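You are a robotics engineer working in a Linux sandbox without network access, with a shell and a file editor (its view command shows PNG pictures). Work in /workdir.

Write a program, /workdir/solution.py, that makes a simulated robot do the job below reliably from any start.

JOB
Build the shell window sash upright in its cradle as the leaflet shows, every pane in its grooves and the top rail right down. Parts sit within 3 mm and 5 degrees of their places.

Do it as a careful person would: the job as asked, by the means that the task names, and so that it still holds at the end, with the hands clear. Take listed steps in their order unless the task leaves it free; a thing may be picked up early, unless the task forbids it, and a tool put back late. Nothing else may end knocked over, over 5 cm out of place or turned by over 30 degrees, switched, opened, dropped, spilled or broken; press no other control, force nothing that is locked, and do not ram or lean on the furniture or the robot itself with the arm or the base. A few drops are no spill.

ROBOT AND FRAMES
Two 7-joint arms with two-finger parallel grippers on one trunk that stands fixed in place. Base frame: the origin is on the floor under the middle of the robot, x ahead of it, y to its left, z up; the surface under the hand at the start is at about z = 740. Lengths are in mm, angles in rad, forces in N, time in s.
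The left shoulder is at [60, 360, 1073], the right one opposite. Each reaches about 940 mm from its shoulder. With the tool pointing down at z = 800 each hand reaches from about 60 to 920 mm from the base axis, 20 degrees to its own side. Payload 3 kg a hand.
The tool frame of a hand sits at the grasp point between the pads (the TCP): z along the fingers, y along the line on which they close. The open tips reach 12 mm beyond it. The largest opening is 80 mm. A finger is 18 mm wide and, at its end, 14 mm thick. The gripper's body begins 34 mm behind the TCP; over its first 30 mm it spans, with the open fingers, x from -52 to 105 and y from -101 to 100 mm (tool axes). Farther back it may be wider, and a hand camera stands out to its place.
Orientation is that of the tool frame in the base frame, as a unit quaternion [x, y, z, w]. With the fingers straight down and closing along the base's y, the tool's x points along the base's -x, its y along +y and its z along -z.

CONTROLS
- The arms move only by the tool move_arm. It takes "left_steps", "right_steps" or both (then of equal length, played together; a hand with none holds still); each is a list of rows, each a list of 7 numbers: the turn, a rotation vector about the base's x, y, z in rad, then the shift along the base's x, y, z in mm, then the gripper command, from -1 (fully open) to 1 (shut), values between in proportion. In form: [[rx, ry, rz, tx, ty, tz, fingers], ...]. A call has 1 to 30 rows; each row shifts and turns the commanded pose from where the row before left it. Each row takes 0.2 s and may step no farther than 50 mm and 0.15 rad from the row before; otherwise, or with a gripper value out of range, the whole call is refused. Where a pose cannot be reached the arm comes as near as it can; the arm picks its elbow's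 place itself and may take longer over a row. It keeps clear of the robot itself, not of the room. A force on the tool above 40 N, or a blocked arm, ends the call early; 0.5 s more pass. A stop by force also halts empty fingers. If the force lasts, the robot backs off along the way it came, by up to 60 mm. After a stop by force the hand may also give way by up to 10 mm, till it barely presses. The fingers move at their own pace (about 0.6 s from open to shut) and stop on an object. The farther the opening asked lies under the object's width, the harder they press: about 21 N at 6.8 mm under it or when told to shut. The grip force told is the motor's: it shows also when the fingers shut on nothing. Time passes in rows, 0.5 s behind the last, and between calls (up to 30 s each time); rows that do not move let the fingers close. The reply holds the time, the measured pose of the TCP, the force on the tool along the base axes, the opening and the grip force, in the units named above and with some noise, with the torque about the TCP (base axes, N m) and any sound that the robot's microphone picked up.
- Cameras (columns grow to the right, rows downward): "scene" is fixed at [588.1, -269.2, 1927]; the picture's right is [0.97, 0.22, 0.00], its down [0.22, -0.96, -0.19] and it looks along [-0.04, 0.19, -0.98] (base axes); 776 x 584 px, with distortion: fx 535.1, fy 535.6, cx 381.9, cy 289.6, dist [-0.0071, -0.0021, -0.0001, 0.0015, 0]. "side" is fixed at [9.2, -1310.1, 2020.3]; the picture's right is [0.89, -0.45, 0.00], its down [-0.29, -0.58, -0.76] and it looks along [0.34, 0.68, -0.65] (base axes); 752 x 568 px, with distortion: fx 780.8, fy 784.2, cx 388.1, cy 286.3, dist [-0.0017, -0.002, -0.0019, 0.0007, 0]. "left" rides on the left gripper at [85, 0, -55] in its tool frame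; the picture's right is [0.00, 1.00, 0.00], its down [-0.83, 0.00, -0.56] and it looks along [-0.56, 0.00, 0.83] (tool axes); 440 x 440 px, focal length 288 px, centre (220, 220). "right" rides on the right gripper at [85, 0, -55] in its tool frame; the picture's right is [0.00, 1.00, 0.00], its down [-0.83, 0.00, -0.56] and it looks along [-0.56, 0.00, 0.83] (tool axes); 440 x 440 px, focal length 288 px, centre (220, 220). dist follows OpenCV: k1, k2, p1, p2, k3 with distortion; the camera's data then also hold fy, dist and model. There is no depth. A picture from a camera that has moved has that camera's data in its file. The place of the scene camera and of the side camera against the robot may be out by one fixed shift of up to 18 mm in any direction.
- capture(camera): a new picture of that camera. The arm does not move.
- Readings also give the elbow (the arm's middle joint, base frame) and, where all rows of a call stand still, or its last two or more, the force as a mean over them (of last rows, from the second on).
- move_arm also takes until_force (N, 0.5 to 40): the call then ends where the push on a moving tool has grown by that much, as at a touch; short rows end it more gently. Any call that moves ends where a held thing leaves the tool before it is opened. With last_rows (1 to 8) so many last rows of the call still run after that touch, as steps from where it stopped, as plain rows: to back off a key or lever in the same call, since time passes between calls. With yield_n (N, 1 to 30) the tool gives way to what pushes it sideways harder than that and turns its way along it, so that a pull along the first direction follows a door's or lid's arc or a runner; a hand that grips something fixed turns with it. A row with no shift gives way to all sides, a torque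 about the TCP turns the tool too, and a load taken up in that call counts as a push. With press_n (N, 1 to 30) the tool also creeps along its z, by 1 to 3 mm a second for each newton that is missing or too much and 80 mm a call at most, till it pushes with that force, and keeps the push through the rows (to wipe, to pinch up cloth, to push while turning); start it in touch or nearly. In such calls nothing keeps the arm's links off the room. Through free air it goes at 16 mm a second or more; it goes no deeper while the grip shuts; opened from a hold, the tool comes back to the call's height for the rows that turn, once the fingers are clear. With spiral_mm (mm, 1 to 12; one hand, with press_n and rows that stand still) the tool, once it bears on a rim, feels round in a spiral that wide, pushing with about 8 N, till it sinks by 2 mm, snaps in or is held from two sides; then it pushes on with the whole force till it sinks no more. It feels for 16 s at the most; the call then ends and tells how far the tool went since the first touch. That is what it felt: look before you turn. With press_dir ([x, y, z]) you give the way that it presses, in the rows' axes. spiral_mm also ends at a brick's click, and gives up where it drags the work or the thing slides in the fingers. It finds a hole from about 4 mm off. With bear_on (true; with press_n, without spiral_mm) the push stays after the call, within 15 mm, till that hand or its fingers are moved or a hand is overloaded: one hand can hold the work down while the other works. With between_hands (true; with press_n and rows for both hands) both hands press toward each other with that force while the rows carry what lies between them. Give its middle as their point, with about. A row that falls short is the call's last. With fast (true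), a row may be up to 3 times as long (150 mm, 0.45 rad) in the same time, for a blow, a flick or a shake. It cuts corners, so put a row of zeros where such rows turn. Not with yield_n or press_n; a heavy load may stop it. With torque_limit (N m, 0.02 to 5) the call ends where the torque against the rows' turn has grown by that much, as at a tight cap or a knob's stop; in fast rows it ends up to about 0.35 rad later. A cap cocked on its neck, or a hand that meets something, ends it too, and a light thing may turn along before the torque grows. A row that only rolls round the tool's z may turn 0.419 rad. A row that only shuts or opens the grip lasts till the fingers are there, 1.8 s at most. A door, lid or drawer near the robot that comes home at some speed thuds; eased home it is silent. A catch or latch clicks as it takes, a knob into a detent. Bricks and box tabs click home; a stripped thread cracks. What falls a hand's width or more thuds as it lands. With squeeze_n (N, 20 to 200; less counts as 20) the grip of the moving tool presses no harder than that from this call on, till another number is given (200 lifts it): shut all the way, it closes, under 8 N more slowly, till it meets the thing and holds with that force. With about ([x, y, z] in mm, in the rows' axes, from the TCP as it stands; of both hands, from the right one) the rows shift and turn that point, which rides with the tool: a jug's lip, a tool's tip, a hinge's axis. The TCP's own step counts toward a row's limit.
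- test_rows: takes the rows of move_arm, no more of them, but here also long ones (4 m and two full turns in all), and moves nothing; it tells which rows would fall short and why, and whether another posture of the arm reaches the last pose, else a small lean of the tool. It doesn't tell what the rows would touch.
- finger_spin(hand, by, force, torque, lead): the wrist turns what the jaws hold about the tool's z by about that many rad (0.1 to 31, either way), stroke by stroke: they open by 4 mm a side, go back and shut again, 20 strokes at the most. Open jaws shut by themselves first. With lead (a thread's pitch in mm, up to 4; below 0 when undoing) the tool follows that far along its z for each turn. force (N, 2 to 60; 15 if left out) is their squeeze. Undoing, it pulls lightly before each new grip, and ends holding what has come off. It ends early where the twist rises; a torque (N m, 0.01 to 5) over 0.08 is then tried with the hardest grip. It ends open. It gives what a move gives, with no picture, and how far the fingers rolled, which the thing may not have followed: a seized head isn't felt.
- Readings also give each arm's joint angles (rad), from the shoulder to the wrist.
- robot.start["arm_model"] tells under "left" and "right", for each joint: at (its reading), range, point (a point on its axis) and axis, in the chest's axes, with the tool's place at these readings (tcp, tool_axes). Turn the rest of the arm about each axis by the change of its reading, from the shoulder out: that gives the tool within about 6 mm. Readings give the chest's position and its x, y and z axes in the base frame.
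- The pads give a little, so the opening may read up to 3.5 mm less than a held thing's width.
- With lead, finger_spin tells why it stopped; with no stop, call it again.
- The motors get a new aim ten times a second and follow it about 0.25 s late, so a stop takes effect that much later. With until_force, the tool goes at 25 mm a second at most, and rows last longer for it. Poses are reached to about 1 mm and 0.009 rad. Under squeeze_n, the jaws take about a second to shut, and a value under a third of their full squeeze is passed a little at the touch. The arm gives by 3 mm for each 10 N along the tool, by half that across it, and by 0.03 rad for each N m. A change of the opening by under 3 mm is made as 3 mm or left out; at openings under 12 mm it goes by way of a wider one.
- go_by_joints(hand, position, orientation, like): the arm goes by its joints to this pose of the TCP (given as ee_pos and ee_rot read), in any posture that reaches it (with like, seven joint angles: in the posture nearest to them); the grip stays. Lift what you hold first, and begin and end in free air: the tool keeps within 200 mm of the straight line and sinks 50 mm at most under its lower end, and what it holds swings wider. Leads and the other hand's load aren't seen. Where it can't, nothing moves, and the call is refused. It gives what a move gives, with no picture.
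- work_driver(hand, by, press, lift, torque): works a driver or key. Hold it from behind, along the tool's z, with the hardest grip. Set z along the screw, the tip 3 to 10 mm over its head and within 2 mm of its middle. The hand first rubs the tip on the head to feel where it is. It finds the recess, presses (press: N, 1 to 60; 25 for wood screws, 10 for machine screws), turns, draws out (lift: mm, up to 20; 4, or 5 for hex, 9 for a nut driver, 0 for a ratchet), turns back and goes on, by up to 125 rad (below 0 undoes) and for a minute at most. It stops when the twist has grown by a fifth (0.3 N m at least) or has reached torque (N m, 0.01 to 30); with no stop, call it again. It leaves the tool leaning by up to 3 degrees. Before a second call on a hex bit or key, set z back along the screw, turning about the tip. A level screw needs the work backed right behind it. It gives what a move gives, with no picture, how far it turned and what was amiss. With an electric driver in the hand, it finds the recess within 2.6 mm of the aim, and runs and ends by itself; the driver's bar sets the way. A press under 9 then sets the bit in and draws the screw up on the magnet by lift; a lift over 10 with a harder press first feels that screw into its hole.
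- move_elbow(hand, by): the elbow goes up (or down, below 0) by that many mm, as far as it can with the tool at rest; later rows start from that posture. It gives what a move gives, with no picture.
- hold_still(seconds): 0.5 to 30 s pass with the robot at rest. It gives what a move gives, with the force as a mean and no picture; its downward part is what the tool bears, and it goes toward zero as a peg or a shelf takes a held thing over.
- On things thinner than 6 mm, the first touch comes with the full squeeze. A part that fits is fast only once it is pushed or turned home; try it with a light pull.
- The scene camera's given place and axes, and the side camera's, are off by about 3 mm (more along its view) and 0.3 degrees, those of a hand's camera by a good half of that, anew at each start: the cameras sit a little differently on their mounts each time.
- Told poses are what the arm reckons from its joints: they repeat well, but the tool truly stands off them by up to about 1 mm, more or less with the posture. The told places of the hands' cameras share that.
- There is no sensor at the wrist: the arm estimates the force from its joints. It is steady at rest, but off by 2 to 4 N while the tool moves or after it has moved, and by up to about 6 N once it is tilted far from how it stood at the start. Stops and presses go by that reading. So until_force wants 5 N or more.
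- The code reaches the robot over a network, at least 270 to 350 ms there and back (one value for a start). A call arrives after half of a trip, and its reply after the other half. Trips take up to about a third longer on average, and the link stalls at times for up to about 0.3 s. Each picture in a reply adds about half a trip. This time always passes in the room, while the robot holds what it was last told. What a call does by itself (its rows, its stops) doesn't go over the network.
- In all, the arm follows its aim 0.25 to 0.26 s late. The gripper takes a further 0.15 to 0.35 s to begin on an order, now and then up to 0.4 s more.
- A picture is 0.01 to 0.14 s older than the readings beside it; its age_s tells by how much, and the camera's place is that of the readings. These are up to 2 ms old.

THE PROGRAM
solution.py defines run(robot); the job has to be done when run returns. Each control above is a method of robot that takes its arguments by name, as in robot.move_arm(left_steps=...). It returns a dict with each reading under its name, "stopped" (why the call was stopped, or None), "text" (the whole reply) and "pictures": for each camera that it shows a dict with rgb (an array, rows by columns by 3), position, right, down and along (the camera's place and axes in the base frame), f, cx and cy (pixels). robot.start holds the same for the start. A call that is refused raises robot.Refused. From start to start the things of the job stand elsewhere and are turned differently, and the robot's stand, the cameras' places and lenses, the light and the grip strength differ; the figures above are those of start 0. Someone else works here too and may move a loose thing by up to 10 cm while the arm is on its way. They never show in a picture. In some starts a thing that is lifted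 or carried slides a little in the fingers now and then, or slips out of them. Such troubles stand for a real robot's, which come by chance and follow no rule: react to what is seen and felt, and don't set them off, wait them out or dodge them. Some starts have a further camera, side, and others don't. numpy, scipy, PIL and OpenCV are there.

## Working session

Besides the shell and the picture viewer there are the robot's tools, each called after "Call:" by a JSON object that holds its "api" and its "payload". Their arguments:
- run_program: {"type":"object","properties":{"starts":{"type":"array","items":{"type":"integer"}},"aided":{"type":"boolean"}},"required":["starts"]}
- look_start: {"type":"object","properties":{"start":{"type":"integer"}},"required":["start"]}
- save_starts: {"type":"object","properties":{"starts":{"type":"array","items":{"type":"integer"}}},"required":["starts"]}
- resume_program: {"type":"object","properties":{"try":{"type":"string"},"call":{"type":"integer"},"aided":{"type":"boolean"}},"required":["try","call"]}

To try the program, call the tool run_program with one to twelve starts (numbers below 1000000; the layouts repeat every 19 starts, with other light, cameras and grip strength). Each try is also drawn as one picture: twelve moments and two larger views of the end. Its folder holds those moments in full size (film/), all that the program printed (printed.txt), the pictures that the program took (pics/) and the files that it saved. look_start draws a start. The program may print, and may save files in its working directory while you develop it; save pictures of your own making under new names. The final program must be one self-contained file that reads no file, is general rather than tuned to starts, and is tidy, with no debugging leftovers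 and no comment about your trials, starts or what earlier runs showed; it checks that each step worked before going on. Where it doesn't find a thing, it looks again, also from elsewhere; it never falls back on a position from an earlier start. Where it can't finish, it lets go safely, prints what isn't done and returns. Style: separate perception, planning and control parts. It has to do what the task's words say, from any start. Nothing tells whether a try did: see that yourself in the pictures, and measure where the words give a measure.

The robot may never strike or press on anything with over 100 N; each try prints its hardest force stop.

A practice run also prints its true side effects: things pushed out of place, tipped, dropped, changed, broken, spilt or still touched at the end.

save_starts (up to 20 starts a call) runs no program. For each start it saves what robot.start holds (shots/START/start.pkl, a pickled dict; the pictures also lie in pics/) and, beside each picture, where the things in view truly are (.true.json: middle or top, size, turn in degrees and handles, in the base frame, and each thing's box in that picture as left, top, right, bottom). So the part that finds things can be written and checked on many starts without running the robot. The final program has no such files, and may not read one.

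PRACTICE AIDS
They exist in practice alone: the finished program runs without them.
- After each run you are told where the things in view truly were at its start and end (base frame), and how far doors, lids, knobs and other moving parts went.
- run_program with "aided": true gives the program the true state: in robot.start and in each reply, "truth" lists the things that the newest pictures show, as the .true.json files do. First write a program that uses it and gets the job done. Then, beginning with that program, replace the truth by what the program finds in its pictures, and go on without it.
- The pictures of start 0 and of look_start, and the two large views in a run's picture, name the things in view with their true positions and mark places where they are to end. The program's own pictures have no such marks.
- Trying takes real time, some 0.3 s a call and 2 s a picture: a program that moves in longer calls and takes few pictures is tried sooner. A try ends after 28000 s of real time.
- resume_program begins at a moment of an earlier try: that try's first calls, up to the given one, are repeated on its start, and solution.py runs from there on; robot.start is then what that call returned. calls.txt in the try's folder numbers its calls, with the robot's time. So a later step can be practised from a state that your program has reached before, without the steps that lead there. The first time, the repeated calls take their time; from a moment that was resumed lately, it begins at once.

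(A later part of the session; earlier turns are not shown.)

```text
truly, at the end (base frame, mm): sash rail middle [504.0, -123.0, 754.0], turned -89.0 degrees; sash rail middle [675.0, -113.0, 754.0], turned -89.0 degrees; sash stile middle [430.0, -406.0, 753.0], turned -133.0 degrees; sash mullion middle [673.0, -533.0, 748.0], turned 94.0 degrees; sash mullion middle [855.0, -556.0, 748.0], turned 101.0 degrees; sash mullion middle [763.0, -440.0, 748.0], turned -87.0 degrees; sash stile middle [542.0, -470.0, 753.0], turned -87.0 degrees; shell pane middle [491.0, 291.0, 779.0], turned -122.0 degrees; shell pane middle [445.0, 216.0, 779.0], turned -122.0 degrees; shell pane middle [539.0, 262.0, 779.0], turned -122.0 degrees; shell pane middle [492.0, 187.0, 779.0], turned -122.0 degrees; shell pane middle [586.0, 232.0, 779.0], turned -122.0 degrees; shell pane middle [540.0, 157.0, 779.0], turned -122.0 degrees; shell pane middle [634.0, 202.0, 779.0], turned -122.0 degrees; shell pane middle [587.0, 128.0, 779.0], turned -122.0 degrees; short bar middle [755.0, 184.0, 747.0], turned 159.0 degrees
time: 16.3
left_ee_pos: [249.2, 520.1, 1079.5]
left_ee_rot: [0.0, 1.0, 0.0, 0.0]
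left_ft_force: [-0.1, -0.4, 0.0]
left_wrist_torque: [0.14, -0.02, 0.0]
left_grip_width: 80.0
left_grip_force: 0.1
left_joint angles: [-0.086, -1.185, -0.497, 2.841, -0.461, 1.452, -0.227]
left_elbow: [-208.1, 376.9, 1259.1]
right_ee_pos: [360.8, -217.5, 1026.5]
right_ee_rot: [0.956, 0.002, 0.294, 0.0]
right_ft_force: [-2.2, -0.2, 0.3]
right_wrist_torque: [0.07, -0.36, 0.02]
right_grip_width: 80.0
right_grip_force: 0.0
right_joint angles: [1.176, -1.131, -0.723, 3.033, -1.323, 1.012, -1.759]
right_elbow: [11.1, -621.0, 1264.1]
right hand out of reach, approached as far as the arm can: row 4 (row 4: the arm would meet the robot's body; short by 15.0 mm and 0.0 rad)
right joints allow a turn about the tool's z of: [3.84, -0.349]
chest position: [0.1, 0.0, 1073.1]
chest axes: [[1.0, 0.0002, 0.0], [-0.0002, 1.0, -0.0001], [0.0, 0.0001, 1.0]]
time: 32.1
left_ee_pos: [338.7, 369.4, 1036.3]
left_ee_rot: [0.923, 0.306, 0.223, -0.073]
left_ft_force: [0.6, 0.9, 0.4]
left_wrist_torque: [-0.06, 0.05, -0.08]
left_grip_width: 80.0
left_grip_force: 0.0
left_joint angles: [1.147, -1.688, -0.805, 3.032, -1.299, 1.803, -1.539]
left_elbow: [-17.7, 677.2, 1092.9]
left hand out of reach, approached as far as the arm can: row 22 (row 22: the arm would meet the robot's body; short by 4.0 mm and 0.052 rad)
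right_ee_pos: [249.1, -289.0, 1079.8]
right_ee_rot: [0.001, 1.0, 0.001, 0.0]
right_ft_force: [-0.3, 0.1, -0.5]
right_wrist_torque: [-0.07, -0.22, 0.01]
right_grip_width: 80.0
right_grip_force: 0.1
right_joint angles: [0.801, -1.337, -0.337, 2.93, -0.326, 1.536, 0.733]
right_elbow: [-121.9, -586.9, 1222.0]
left joints allow a turn about the tool's z of: [0.0, -3.491]
chest position: [0.4, 0.2, 1073.1]
chest axes: [[1.0, -0.0005, -0.0003], [0.0005, 1.0, -0.0003], [0.0003, 0.0003, 1.0]]

start 6: the program ran to its end; ended at 42 s after 16 calls; force stops 0; side effects: none; picture: runs/005_start6/film.png
truly, at the start (base frame, mm): sash rail middle [441.0, -88.0, 754.0], turned -87.0 degrees; sash rail middle [683.0, -153.0, 754.0], turned -87.0 degrees; sash stile middle [401.0, -393.0, 753.0], turned -111.0 degrees; sash mullion middle [778.0, -366.0, 748.0], turned -82.0 degrees; sash mullion middle [679.0, -448.0, 748.0], turned -98.0 degrees; sash mullion middle [733.0, -440.0, 748.0], turned -90.0 degrees; sash stile middle [534.0, -477.0, 753.0], turned -58.0 degrees; shell pane middle [458.0, 340.0, 779.0], turned -112.0 degrees; shell pane middle [425.0, 259.0, 779.0], turned -112.0 degrees; shell pane middle [510.0, 319.0, 779.0], turned -112.0 degrees; shell pane middle [477.0, 238.0, 779.0], turned -112.0 degrees; shell pane middle [562.0, 298.0, 779.0], turned -112.0 degrees; shell pane middle [528.0, 216.0, 779.0], turned -112.0 degrees; shell pane middle [614.0, 276.0, 779.0], turned -112.0 degrees; shell pane middle [580.0, 195.0, 779.0], turned -112.0 degrees; short bar middle [790.0, 31.0, 747.0], turned 89.0 degrees
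truly, at the end (base frame, mm): sash rail middle [441.0, -88.0, 754.0], turned -87.0 degrees; sash rail middle [683.0, -153.0, 754.0], turned -87.0 degrees; sash stile middle [401.0, -393.0, 753.0], turned -111.0 degrees; sash mullion middle [778.0, -366.0, 748.0], turned -82.0 degrees; sash mullion middle [679.0, -448.0, 748.0], turned -98.0 degrees; sash mullion middle [733.0, -440.0, 748.0], turned -90.0 degrees; sash stile middle [534.0, -477.0, 753.0], turned -58.0 degrees; shell pane middle [458.0, 340.0, 779.0], turned -112.0 degrees; shell pane middle [425.0, 259.0, 779.0], turned -112.0 degrees; shell pane middle [510.0, 319.0, 779.0], turned -112.0 degrees; shell pane middle [477.0, 238.0, 779.0], turned -112.0 degrees; shell pane middle [562.0, 298.0, 779.0], turned -112.0 degrees; shell pane middle [528.0, 216.0, 779.0], turned -112.0 degrees; shell pane middle [614.0, 276.0, 779.0], turned -112.0 degrees; shell pane middle [580.0, 195.0, 779.0], turned -112.0 degrees; short bar middle [790.0, 31.0, 747.0], turned 89.0 degrees
time: 15.5
left_ee_pos: [249.9, 519.2, 1079.5]
left_ee_rot: [0.0, 1.0, 0.001, 0.0]
left_ft_force: [0.8, -1.0, 0.0]
left_wrist_torque: [-0.18, 0.08, 0.02]
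left_grip_width: 80.0
left_grip_force: 0.1
left_joint angles: [-0.302, -1.103, -0.332, 2.859, -0.302, 1.372, -0.394]
left_elbow: [-183.9, 311.9, 1284.9]
right_ee_pos: [359.3, -217.0, 1027.8]
right_ee_rot: [0.956, 0.002, 0.294, 0.0]
right_ft_force: [2.5, 1.0, -0.8]
right_wrist_torque: [-0.04, 0.22, -0.05]
right_grip_width: 80.0
right_grip_force: 0.1
right_joint angles: [1.192, -1.145, -0.724, 3.033, -1.323, 1.035, -1.754]
right_elbow: [14.0, -624.0, 1260.0]
right hand out of reach, approached as far as the arm can: row 4 (row 4: the arm would meet the robot's body; short by 16.0 mm and 0.0 rad)
right joints allow a turn about the tool's z of: [3.84, -0.175]
chest position: [0.2, -0.2, 1073.0]
chest axes: [[1.0, 0.0004, -0.0001], [-0.0004, 1.0, 0.0002], [0.0001, -0.0002, 1.0]]
time: 31.0
left_ee_pos: [338.8, 368.5, 1036.9]
left_ee_rot: [0.924, 0.304, 0.223, -0.072]
left_ft_force: [1.3, 0.1, -0.5]
left_wrist_torque: [-0.34, -0.04, 0.19]
left_grip_width: 80.0
left_grip_force: 0.1
left_joint angles: [1.138, -1.679, -0.803, 3.032, -1.297, 1.787, -1.546]
left_elbow: [-19.9, 676.0, 1096.0]
left hand out of reach, approached as far as the arm can: row 22 (row 22: the arm would meet the robot's body; short by 4.0 mm and 0.052 rad)
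right_ee_pos: [247.7, -287.0, 1081.6]
right_ee_rot: [0.0, 1.0, -0.001, -0.001]
right_ft_force: [-1.1, 0.4, 1.3]
right_wrist_torque: [-0.01, -0.07, -0.12]
right_grip_width: 80.0
right_grip_force: 0.0
right_joint angles: [0.831, -1.335, -0.344, 2.923, -0.333, 1.545, 0.757]
right_elbow: [-114.9, -591.9, 1222.1]
left joints allow a turn about the tool's z of: [0.175, -3.491]
chest position: [-0.2, -0.4, 1073.0]
chest axes: [[1.0, -0.0004, 0.0003], [0.0004, 1.0, 0.0004], [-0.0003, -0.0004, 1.0]]

start 7: the program ran to its end; ended at 41 s after 16 calls; force stops 0; side effects: none; picture: runs/005_start7/film.png
truly, at the start (base frame, mm): sash rail middle [568.0, -96.0, 754.0], turned -87.0 degrees; sash rail middle [706.0, -90.0, 754.0], turned -87.0 degrees; sash stile middle [523.0, -434.0, 753.0], turned 103.0 degrees; sash mullion middle [709.0, -442.0, 748.0], turned -89.0 degrees; sash mullion middle [382.0, -314.0, 748.0], turned 90.0 degrees; sash mullion middle [818.0, -442.0, 748.0], turned -50.0 degrees; sash stile middle [607.0, -404.0, 753.0], turned 97.0 degrees; shell pane middle [558.0, 353.0, 779.0], turned -120.0 degrees; shell pane middle [515.0, 277.0, 779.0], turned -120.0 degrees; shell pane middle [607.0, 326.0, 779.0], turned -120.0 degrees; shell pane middle [563.0, 249.0, 779.0], turned -120.0 degrees; shell pane middle [655.0, 298.0, 779.0], turned -120.0 degrees; shell pane middle [612.0, 221.0, 779.0], turned -120.0 degrees; shell pane middle [704.0, 270.0, 779.0], turned -120.0 degrees; shell pane middle [660.0, 194.0, 779.0], turned -120.0 degrees; short bar middle [858.0, 157.0, 747.0], turned -78.0 degrees
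truly, at the end (base frame, mm): sash rail middle [568.0, -96.0, 754.0], turned -87.0 degrees; sash rail middle [706.0, -90.0, 754.0], turned -87.0 degrees; sash stile middle [523.0, -434.0, 753.0], turned 103.0 degrees; sash mullion middle [709.0, -442.0, 748.0], turned -89.0 degrees; sash mullion middle [382.0, -314.0, 748.0], turned 90.0 degrees; sash mullion middle [818.0, -442.0, 748.0], turned -50.0 degrees; sash stile middle [607.0, -404.0, 753.0], turned 97.0 degrees; shell pane middle [558.0, 353.0, 779.0], turned -120.0 degrees; shell pane middle [515.0, 277.0, 779.0], turned -120.0 degrees; shell pane middle [607.0, 326.0, 779.0], turned -120.0 degrees; shell pane middle [563.0, 249.0, 779.0], turned -120.0 degrees; shell pane middle [655.0, 298.0, 779.0], turned -120.0 degrees; shell pane middle [612.0, 221.0, 779.0], turned -120.0 degrees; shell pane middle [704.0, 270.0, 779.0], turned -120.0 degrees; shell pane middle [660.0, 194.0, 779.0], turned -120.0 degrees; short bar middle [858.0, 157.0, 747.0], turned -78.0 degrees
time: 14.5
left_ee_pos: [250.1, 520.3, 1079.8]
left_ee_rot: [0.001, 1.0, 0.0, 0.0]
left_ft_force: [-0.3, 0.8, 0.3]
left_wrist_torque: [-0.19, 0.0, -0.01]
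left_grip_width: 80.0
left_grip_force: 0.1
left_joint angles: [-0.22, -1.127, -0.398, 2.852, -0.363, 1.396, -0.333]
left_elbow: [-194.0, 335.9, 1277.0]
right_ee_pos: [359.9, -214.8, 1026.0]
right_ee_rot: [0.955, 0.002, 0.296, 0.0]
right_ft_force: [1.4, 0.2, -0.3]
right_wrist_torque: [-0.05, 0.07, 0.16]
right_grip_width: 80.0
right_grip_force: 0.0
right_joint angles: [1.189, -1.127, -0.723, 3.032, -1.33, 1.016, -1.745]
right_elbow: [14.0, -621.0, 1264.1]
right hand out of reach, approached as far as the arm can: row 4 (row 4: the arm would meet the robot's body; short by 18.0 mm and 0.0 rad)
right joints allow a turn about the tool's z of: [3.84, -0.175]
chest position: [0.1, 0.1, 1073.0]
chest axes: [[1.0, 0.0003, -0.0001], [-0.0003, 1.0, -0.0001], [0.0001, 0.0001, 1.0]]
time: 30.0
left_ee_pos: [337.9, 370.9, 1036.9]
left_ee_rot: [0.923, 0.305, 0.222, -0.073]
left_ft_force: [0.0, 0.7, -1.0]
left_wrist_torque: [-0.15, 0.0, -0.2]
left_grip_width: 80.0
left_grip_force: 0.0
left_joint angles: [1.14, -1.691, -0.805, 3.032, -1.299, 1.803, -1.55]
left_elbow: [-20.1, 676.2, 1091.9]
left hand out of reach, approached as far as the arm can: row 22 (row 22: the arm would meet the robot's body; short by 4.0 mm and 0.052 rad)
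right_ee_pos: [248.6, -285.6, 1079.8]
right_ee_rot: [-0.002, 1.0, 0.001, -0.001]
right_ft_force: [-0.4, 0.3, 1.2]
right_wrist_torque: [-0.15, 0.12, -0.1]
right_grip_width: 80.0
right_grip_force: 0.1
right_joint angles: [0.815, -1.328, -0.337, 2.929, -0.323, 1.531, 0.742]
right_elbow: [-118.0, -587.9, 1225.1]
left joints allow a turn about the tool's z of: [0.0, -3.491]
chest position: [-0.2, -0.1, 1073.0]
chest axes: [[1.0, -0.0001, 0.0001], [0.0001, 1.0, 0.0002], [-0.0001, -0.0002, 1.0]]

start 8: the program ran to its end; ended at 107 s after 30 calls; force stops 0; side effects: none; picture: runs/005_start8/film.png
truly, at the start (base frame, mm): sash rail middle [494.0, -115.0, 754.0], turned -80.0 degrees; sash rail middle [669.0, -115.0, 754.0], turned -94.0 degrees; sash stile middle [337.0, -356.0, 753.0], turned -80.0 degrees; sash mullion middle [584.0, -466.0, 748.0], turned -61.0 degrees; sash mullion middle [681.0, -466.0, 748.0], turned -90.0 degrees; sash mullion middle [865.0, -395.0, 748.0], turned -34.0 degrees; sash stile middle [437.0, -536.0, 753.0], turned 111.0 degrees; shell pane middle [393.0, 311.0, 779.0], turned -101.0 degrees; shell pane middle [376.0, 225.0, 779.0], turned -101.0 degrees; shell pane middle [448.0, 300.0, 779.0], turned -101.0 degrees; shell pane middle [431.0, 214.0, 779.0], turned -101.0 degrees; shell pane middle [503.0, 289.0, 779.0], turned -101.0 degrees; shell pane middle [486.0, 203.0, 779.0], turned -101.0 degrees; shell pane middle [558.0, 278.0, 779.0], turned -101.0 degrees; shell pane middle [541.0, 191.0, 779.0], turned -101.0 degrees; short bar middle [800.0, 332.0, 747.0], turned 5.0 degrees
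truly, at the end (base frame, mm): sash rail middle [494.0, -115.0, 754.0], turned -80.0 degrees; sash rail middle [669.0, -115.0, 754.0], turned -94.0 degrees; sash stile middle [337.0, -356.0, 753.0], turned -80.0 degrees; sash mullion middle [584.0, -466.0, 748.0], turned -61.0 degrees; sash mullion middle [681.0, -466.0, 748.0], turned -90.0 degrees; sash mullion middle [865.0, -395.0, 748.0], turned -34.0 degrees; sash stile middle [437.0, -536.0, 753.0], turned 111.0 degrees; shell pane middle [393.0, 311.0, 779.0], turned -101.0 degrees; shell pane middle [376.0, 225.0, 779.0], turned -101.0 degrees; shell pane middle [448.0, 300.0, 779.0], turned -101.0 degrees; shell pane middle [431.0, 214.0, 779.0], turned -101.0 degrees; shell pane middle [503.0, 289.0, 779.0], turned -101.0 degrees; shell pane middle [486.0, 203.0, 779.0], turned -101.0 degrees; shell pane middle [558.0, 278.0, 779.0], turned -101.0 degrees; shell pane middle [541.0, 191.0, 779.0], turned -101.0 degrees; short bar middle [800.0, 332.0, 747.0], turned 5.0 degrees
time: 15.7
left_ee_pos: [250.5, 520.0, 1079.8]
left_ee_rot: [0.0, 1.0, 0.0, 0.0]
left_ft_force: [0.6, 0.3, 0.4]
left_wrist_torque: [0.0, 0.1, -0.07]
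left_grip_width: 80.0
left_grip_force: 0.0
left_joint angles: [-0.232, -1.122, -0.389, 2.852, -0.353, 1.393, -0.342]
left_elbow: [-192.1, 332.0, 1278.9]
right_ee_pos: [360.3, -217.7, 1027.2]
right_ee_rot: [0.956, 0.001, 0.295, -0.001]
right_ft_force: [-0.3, -1.8, -1.2]
right_wrist_torque: [0.22, -0.03, 0.11]
right_grip_width: 80.0
right_grip_force: 0.1
right_joint angles: [1.183, -1.141, -0.726, 3.033, -1.326, 1.023, -1.756]
right_elbow: [12.1, -622.8, 1260.9]
right hand out of reach, approached as far as the arm can: row 4 (row 4: the arm would meet the robot's body; short by 15.0 mm and 0.0 rad)
right joints allow a turn about the tool's z of: [3.84, -0.349]
chest position: [0.2, -0.5, 1073.0]
chest axes: [[1.0, 0.0003, -0.0002], [-0.0003, 1.0, 0.0004], [0.0002, -0.0004, 1.0]]
time: 30.8
left_ee_pos: [338.5, 370.0, 1036.9]
left_ee_rot: [0.923, 0.307, 0.222, -0.074]
left_ft_force: [-0.8, 0.6, -0.5]
left_wrist_torque: [-0.01, -0.01, -0.28]
left_grip_width: 80.0
left_grip_force: 0.1
left_joint angles: [1.133, -1.674, -0.801, 3.03, -1.292, 1.787, -1.543]
left_elbow: [-22.1, 674.9, 1097.0]
left hand out of reach, approached as far as the arm can: row 22 (row 22: the arm would meet the robot's body; short by 4.0 mm and 0.052 rad)
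right_ee_pos: [249.2, -288.0, 1081.8]
right_ee_rot: [0.002, 1.0, 0.0, 0.0]
right_ft_force: [-0.9, -0.2, 0.1]
right_wrist_torque: [0.04, 0.03, -0.05]
right_grip_width: 80.0
right_grip_force: 0.1
right_joint angles: [0.815, -1.332, -0.339, 2.923, -0.33, 1.539, 0.747]
right_elbow: [-117.9, -588.8, 1224.0]
left joints allow a turn about the tool's z of: [0.349, -3.491]
chest position: [-0.1, -0.3, 1073.0]
chest axes: [[1.0, -0.0004, 0.0], [0.0004, 1.0, 0.0002], [0.0, -0.0002, 1.0]]

start 9: the program ran to its end; ended at 41 s after 16 calls; force stops 0; side effects: none; picture: runs/005_start9/film.png
truly, at the start (base frame, mm): sash rail middle [424.0, 19.0, 754.0], turned -101.0 degrees; sash rail middle [701.0, 27.0, 754.0], turned -94.0 degrees; sash stile middle [423.0, -298.0, 753.0], turned 125.0 degrees; sash mullion middle [677.0, -262.0, 748.0], turned -95.0 degrees; sash mullion middle [733.0, -277.0, 748.0], turned 87.0 degrees; sash mullion middle [826.0, -280.0, 748.0], turned 61.0 degrees; sash stile middle [601.0, -331.0, 753.0], turned -92.0 degrees; shell pane middle [489.0, 477.0, 779.0], turned -101.0 degrees; shell pane middle [473.0, 391.0, 779.0], turned -101.0 degrees; shell pane middle [544.0, 467.0, 779.0], turned -101.0 degrees; shell pane middle [528.0, 380.0, 779.0], turned -101.0 degrees; shell pane middle [599.0, 456.0, 779.0], turned -101.0 degrees; shell pane middle [583.0, 370.0, 779.0], turned -101.0 degrees; shell pane middle [654.0, 446.0, 779.0], turned -101.0 degrees; shell pane middle [638.0, 360.0, 779.0], turned -101.0 degrees; short bar middle [824.0, 150.0, 747.0], turned -168.0 degrees
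truly, at the end (base frame, mm): sash rail middle [424.0, 19.0, 754.0], turned -101.0 degrees; sash rail middle [701.0, 27.0, 754.0], turned -94.0 degrees; sash stile middle [423.0, -298.0, 753.0], turned 125.0 degrees; sash mullion middle [677.0, -262.0, 748.0], turned -95.0 degrees; sash mullion middle [733.0, -277.0, 748.0], turned 87.0 degrees; sash mullion middle [826.0, -280.0, 748.0], turned 61.0 degrees; sash stile middle [601.0, -331.0, 753.0], turned -92.0 degrees; shell pane middle [489.0, 477.0, 779.0], turned -101.0 degrees; shell pane middle [473.0, 391.0, 779.0], turned -101.0 degrees; shell pane middle [544.0, 467.0, 779.0], turned -101.0 degrees; shell pane middle [528.0, 380.0, 779.0], turned -101.0 degrees; shell pane middle [599.0, 456.0, 779.0], turned -101.0 degrees; shell pane middle [583.0, 370.0, 779.0], turned -101.0 degrees; shell pane middle [654.0, 446.0, 779.0], turned -101.0 degrees; shell pane middle [638.0, 360.0, 779.0], turned -101.0 degrees; short bar middle [824.0, 150.0, 747.0], turned -168.0 degrees
time: 14.7
left_ee_pos: [251.0, 519.9, 1080.2]
left_ee_rot: [0.002, 1.0, -0.004, 0.0]
left_ft_force: [-1.3, 0.5, -0.8]
left_wrist_torque: [-0.02, -0.29, 0.15]
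left_grip_width: 80.0
left_grip_force: 0.1
left_joint angles: [-0.307, -1.094, -0.332, 2.854, -0.293, 1.37, -0.407]
left_elbow: [-181.9, 311.9, 1286.9]
right_ee_pos: [360.6, -218.9, 1027.6]
right_ee_rot: [0.956, 0.001, 0.292, -0.002]
right_ft_force: [-0.1, -2.5, -0.7]
right_wrist_torque: [0.18, -0.09, 0.19]
right_grip_width: 80.0
right_grip_force: 0.1
right_joint angles: [1.182, -1.145, -0.73, 3.033, -1.321, 1.026, -1.763]
right_elbow: [11.0, -624.1, 1260.1]
right hand out of reach, approached as far as the arm can: row 4 (row 4: the arm would meet the robot's body; short by 15.0 mm and 0.0 rad)
right joints allow a turn about the tool's z of: [3.84, -0.349]
chest position: [0.3, -0.2, 1073.0]
chest axes: [[1.0, 0.0003, -0.0001], [-0.0003, 1.0, 0.0003], [0.0001, -0.0003, 1.0]]
time: 29.9
left_ee_pos: [340.3, 369.2, 1036.6]
left_ee_rot: [0.925, 0.298, 0.224, -0.073]
left_ft_force: [-1.0, 0.6, -1.1]
left_wrist_torque: [-0.02, -0.33, -0.07]
left_grip_width: 80.0
left_grip_force: 0.1
left_joint angles: [1.127, -1.667, -0.805, 3.032, -1.299, 1.772, -1.56]
left_elbow: [-23.0, 674.9, 1100.0]
left hand out of reach, approached as far as the arm can: row 23 (row 23: the arm would meet the robot's body; short by 8.0 mm and 0.122 rad)
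right_ee_pos: [249.3, -288.7, 1081.3]
right_ee_rot: [0.0, 1.0, 0.0, -0.001]
right_ft_force: [2.1, 0.1, -1.4]
right_wrist_torque: [-0.02, 0.22, -0.16]
right_grip_width: 80.0
right_grip_force: 0.1
right_joint angles: [0.812, -1.333, -0.342, 2.925, -0.332, 1.539, 0.74]
right_elbow: [-119.0, -588.9, 1222.9]
left joints allow a turn about the tool's z of: [0.0, -3.491]
chest position: [0.1, 0.2, 1073.0]
chest axes: [[1.0, -0.0003, 0.0], [0.0003, 1.0, 0.0], [0.0, 0.0, 1.0]]

start 10: the program ran to its end; ended at 42 s after 16 calls; force stops 0; side effects: none; picture: runs/005_start10/film.png
truly, at the start (base frame, mm): sash rail middle [522.0, -65.0, 754.0], turned -77.0 degrees; sash rail middle [740.0, -56.0, 754.0], turned -84.0 degrees; sash stile middle [415.0, -345.0, 753.0], turned -81.0 degrees; sash mullion middle [685.0, -411.0, 748.0], turned -88.0 degrees; sash mullion middle [744.0, -415.0, 748.0], turned -92.0 degrees; sash mullion middle [899.0, -355.0, 748.0], turned -5.0 degrees; sash stile middle [559.0, -412.0, 753.0], turned -105.0 degrees; shell pane middle [659.0, 310.0, 779.0], turned -90.0 degrees; shell pane middle [659.0, 222.0, 779.0], turned -90.0 degrees; shell pane middle [715.0, 310.0, 779.0], turned -90.0 degrees; shell pane middle [715.0, 222.0, 779.0], turned -90.0 degrees; shell pane middle [771.0, 310.0, 779.0], turned -90.0 degrees; shell pane middle [771.0, 222.0, 779.0], turned -90.0 degrees; shell pane middle [827.0, 311.0, 779.0], turned -90.0 degrees; shell pane middle [827.0, 223.0, 779.0], turned -90.0 degrees; short bar middle [745.0, -261.0, 747.0], turned -175.0 degrees
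truly, at the end (base frame, mm): sash rail middle [522.0, -65.0, 754.0], turned -77.0 degrees; sash rail middle [740.0, -56.0, 754.0], turned -84.0 degrees; sash stile middle [415.0, -345.0, 753.0], turned -81.0 degrees; sash mullion middle [685.0, -411.0, 748.0], turned -88.0 degrees; sash mullion middle [744.0, -415.0, 748.0], turned -92.0 degrees; sash mullion middle [899.0, -355.0, 748.0], turned -5.0 degrees; sash stile middle [559.0, -412.0, 753.0], turned -105.0 degrees; shell pane middle [659.0, 310.0, 779.0], turned -90.0 degrees; shell pane middle [659.0, 222.0, 779.0], turned -90.0 degrees; shell pane middle [715.0, 310.0, 779.0], turned -90.0 degrees; shell pane middle [715.0, 222.0, 779.0], turned -90.0 degrees; shell pane middle [771.0, 310.0, 779.0], turned -90.0 degrees; shell pane middle [771.0, 222.0, 779.0], turned -90.0 degrees; shell pane middle [827.0, 311.0, 779.0], turned -90.0 degrees; shell pane middle [827.0, 223.0, 779.0], turned -90.0 degrees; short bar middle [745.0, -261.0, 747.0], turned -175.0 degrees
time: 15.8
left_ee_pos: [249.8, 519.9, 1080.2]
left_ee_rot: [0.0, 1.0, 0.0, 0.0]
left_ft_force: [0.9, -1.3, 0.5]
left_wrist_torque: [0.01, -0.03, 0.1]
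left_grip_width: 80.1
left_grip_force: 0.0
left_joint angles: [-0.328, -1.094, -0.312, 2.859, -0.283, 1.365, -0.417]
left_elbow: [-180.0, 304.9, 1287.9]
right_ee_pos: [362.0, -221.1, 1027.5]
right_ee_rot: [0.956, 0.002, 0.294, 0.0]
right_ft_force: [-2.4, -3.3, 1.8]
right_wrist_torque: [0.41, -0.04, 0.31]
right_grip_width: 80.1
right_grip_force: 0.0
right_joint angles: [1.185, -1.157, -0.74, 3.033, -1.335, 1.038, -1.766]
right_elbow: [11.9, -626.0, 1256.1]
right hand out of reach, approached as far as the arm can: row 4 (row 4: the arm would meet the robot's body; short by 11.0 mm and 0.0 rad)
right joints allow a turn about the tool's z of: [3.84, 0.0]
chest position: [0.3, -0.7, 1073.0]
chest axes: [[1.0, 0.0004, -0.0002], [-0.0004, 1.0, 0.0005], [0.0002, -0.0005, 1.0]]
time: 31.9
left_ee_pos: [338.5, 368.8, 1037.4]
left_ee_rot: [0.924, 0.301, 0.225, -0.074]
left_ft_force: [-0.1, 0.1, -0.5]
left_wrist_torque: [-0.11, -0.04, 0.14]
left_grip_width: 80.1
left_grip_force: 0.0
left_joint angles: [1.145, -1.686, -0.801, 3.033, -1.3, 1.798, -1.548]
left_elbow: [-18.0, 675.9, 1094.0]
left hand out of reach, approached as far as the arm can: row 22 (row 22: the arm would meet the robot's body; short by 4.0 mm and 0.052 rad)
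right_ee_pos: [250.7, -292.0, 1081.7]
right_ee_rot: [-0.001, 1.0, 0.0, 0.0]
right_ft_force: [-0.7, -0.1, 0.5]
right_wrist_torque: [0.05, -0.04, 0.02]
right_grip_width: 80.1
right_grip_force: 0.2
right_joint angles: [0.806, -1.339, -0.349, 2.923, -0.339, 1.545, 0.731]
right_elbow: [-120.0, -589.0, 1221.2]
left joints allow a turn about the tool's z of: [0.0, -3.491]
chest position: [0.0, -0.3, 1073.0]
chest axes: [[1.0, -0.0004, 0.0001], [0.0004, 1.0, 0.0001], [-0.0001, -0.0001, 1.0]]

start 11: the program ran to its end; ended at 91 s after 30 calls; force stops 0; side effects: none; picture: runs/005_start11/film.png
truly, at the start (base frame, mm): sash rail middle [499.0, -13.0, 754.0], turned -86.0 degrees; sash rail middle [678.0, -63.0, 754.0], turned -98.0 degrees; sash stile middle [509.0, -390.0, 753.0], turned -94.0 degrees; sash mullion middle [613.0, -390.0, 748.0], turned -90.0 degrees; sash mullion middle [765.0, -476.0, 748.0], turned -58.0 degrees; sash mullion middle [365.0, -293.0, 748.0], turned -107.0 degrees; sash stile middle [568.0, -354.0, 753.0], turned -86.0 degrees; shell pane middle [526.0, 342.0, 779.0], turned -93.0 degrees; shell pane middle [520.0, 254.0, 779.0], turned -93.0 degrees; shell pane middle [582.0, 339.0, 779.0], turned -93.0 degrees; shell pane middle [576.0, 251.0, 779.0], turned -93.0 degrees; shell pane middle [638.0, 335.0, 779.0], turned -93.0 degrees; shell pane middle [632.0, 248.0, 779.0], turned -93.0 degrees; shell pane middle [693.0, 332.0, 779.0], turned -93.0 degrees; shell pane middle [688.0, 244.0, 779.0], turned -93.0 degrees; short bar middle [780.0, 165.0, 747.0], turned -109.0 degrees
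truly, at the end (base frame, mm): sash rail middle [499.0, -13.0, 754.0], turned -86.0 degrees; sash rail middle [678.0, -63.0, 754.0], turned -98.0 degrees; sash stile middle [509.0, -390.0, 753.0], turned -94.0 degrees; sash mullion middle [613.0, -390.0, 748.0], turned -90.0 degrees; sash mullion middle [765.0, -476.0, 748.0], turned -58.0 degrees; sash mullion middle [365.0, -293.0, 748.0], turned -107.0 degrees; sash stile middle [568.0, -354.0, 753.0], turned -86.0 degrees; shell pane middle [526.0, 342.0, 779.0], turned -93.0 degrees; shell pane middle [520.0, 254.0, 779.0], turned -93.0 degrees; shell pane middle [582.0, 339.0, 779.0], turned -93.0 degrees; shell pane middle [576.0, 251.0, 779.0], turned -93.0 degrees; shell pane middle [638.0, 335.0, 779.0], turned -93.0 degrees; shell pane middle [632.0, 248.0, 779.0], turned -93.0 degrees; shell pane middle [693.0, 332.0, 779.0], turned -93.0 degrees; shell pane middle [688.0, 244.0, 779.0], turned -93.0 degrees; short bar middle [780.0, 165.0, 747.0], turned -109.0 degrees
 308.1, 1288.0]
right_ee_pos: [360.0, -217.8, 1026.4]
right_ee_rot: [0.956, 0.0, 0.292, -0.001]
right_ft_force: [-0.2, 0.0, 0.6]
right_wrist_torque: [-0.05, 0.04, 0.13]
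right_grip_width: 80.1
right_grip_force: 0.0
right_joint angles: [1.197, -1.15, -0.738, 3.033, -1.332, 1.038, -1.752]
right_elbow: [16.0, -625.9, 1258.0]
right hand out of reach, approached as far as the arm can: row 4 (row 4: the arm would meet the robot's body; short by 16.0 mm and 0.0 rad)
right joints allow a turn about the tool's z of: [3.84, 0.0]
chest position: [0.3, -0.1, 1072.8]
chest axes: [[1.0, 0.0003, -0.0001], [-0.0003, 1.0, 0.0002], [0.0001, -0.0002, 1.0]]
time: 31.5
left_ee_pos: [338.7, 368.5, 1037.6]
left_ee_rot: [0.925, 0.299, 0.225, -0.071]
left_ft_force: [-1.3, -1.7, -1.8]
left_wrist_torque: [0.41, 0.0, 0.09]
left_grip_width: 80.1
left_grip_force: 0.2
left_joint angles: [1.161, -1.709, -0.808, 3.032, -1.309, 1.817, -1.55]
left_elbow: [-12.9, 677.9, 1086.1]
left hand out of reach, approached as far as the arm can: row 23 (row 23: the arm would meet the robot's body; short by 8.0 mm and 0.122 rad)
right_ee_pos: [249.4, -288.0, 1080.4]
right_ee_rot: [0.0, 1.0, -0.001, 0.001]
right_ft_force: [-0.8, -1.8, -0.6]
right_wrist_torque: [0.3, 0.02, -0.08]
right_grip_width: 80.1
right_grip_force: 0.0
right_joint angles: [0.82, -1.335, -0.346, 2.927, -0.337, 1.538, 0.747]
right_elbow: [-116.8, -590.0, 1222.1]
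left joints allow a turn about the tool's z of: [2.094, -3.491]
chest position: [-0.0, -0.1, 1072.8]
chest axes: [[1.0, 0.0, 0.0001], [0.0, 1.0, 0.0002], [-0.0001, -0.0002, 1.0]]
time: 64.2
left_ee_pos: [227.8, 557.9, 1091.4]
left_ee_rot: [-0.266, 0.949, -0.158, 0.057]
left_ft_force: [-0.2, -1.6, -1.5]
left_wrist_torque: [0.25, -0.01, -0.32]
left_grip_width: 80.1
left_grip_force: 0.0
left_joint angles: [0.084, -1.47, -0.862, 2.728, -0.562, 1.606, 0.347]
left_elbow: [-242.9, 448.0, 1158.2]
right_ee_pos: [496.2, 219.9, 969.2]
right_ee_rot: [-0.608, 0.774, -0.111, -0.138]
right_ft_force: [0.3, -0.7, -0.6]
right_wrist_torque: [0.05, 0.07, -0.02]
right_grip_width: 80.1
right_grip_force: 0.0
right_joint angles: [1.03, 1.114, -0.197, 0.543, 0.033, 1.819, -0.415]
right_elbow: [238.0, -95.1, 1140.1]
right hand out of reach, approached as far as the arm can: row 12 (row 12: the arm is stretched; short by 36.0 mm and 0.087 rad)
right joints allow a turn about the tool's z of: [2.443, -3.316]
chest position: [0.1, 0.1, 1072.8]
chest axes: [[1.0, 0.0, 0.0], [0.0, 1.0, 0.0], [0.0, 0.0, 1.0]]
```

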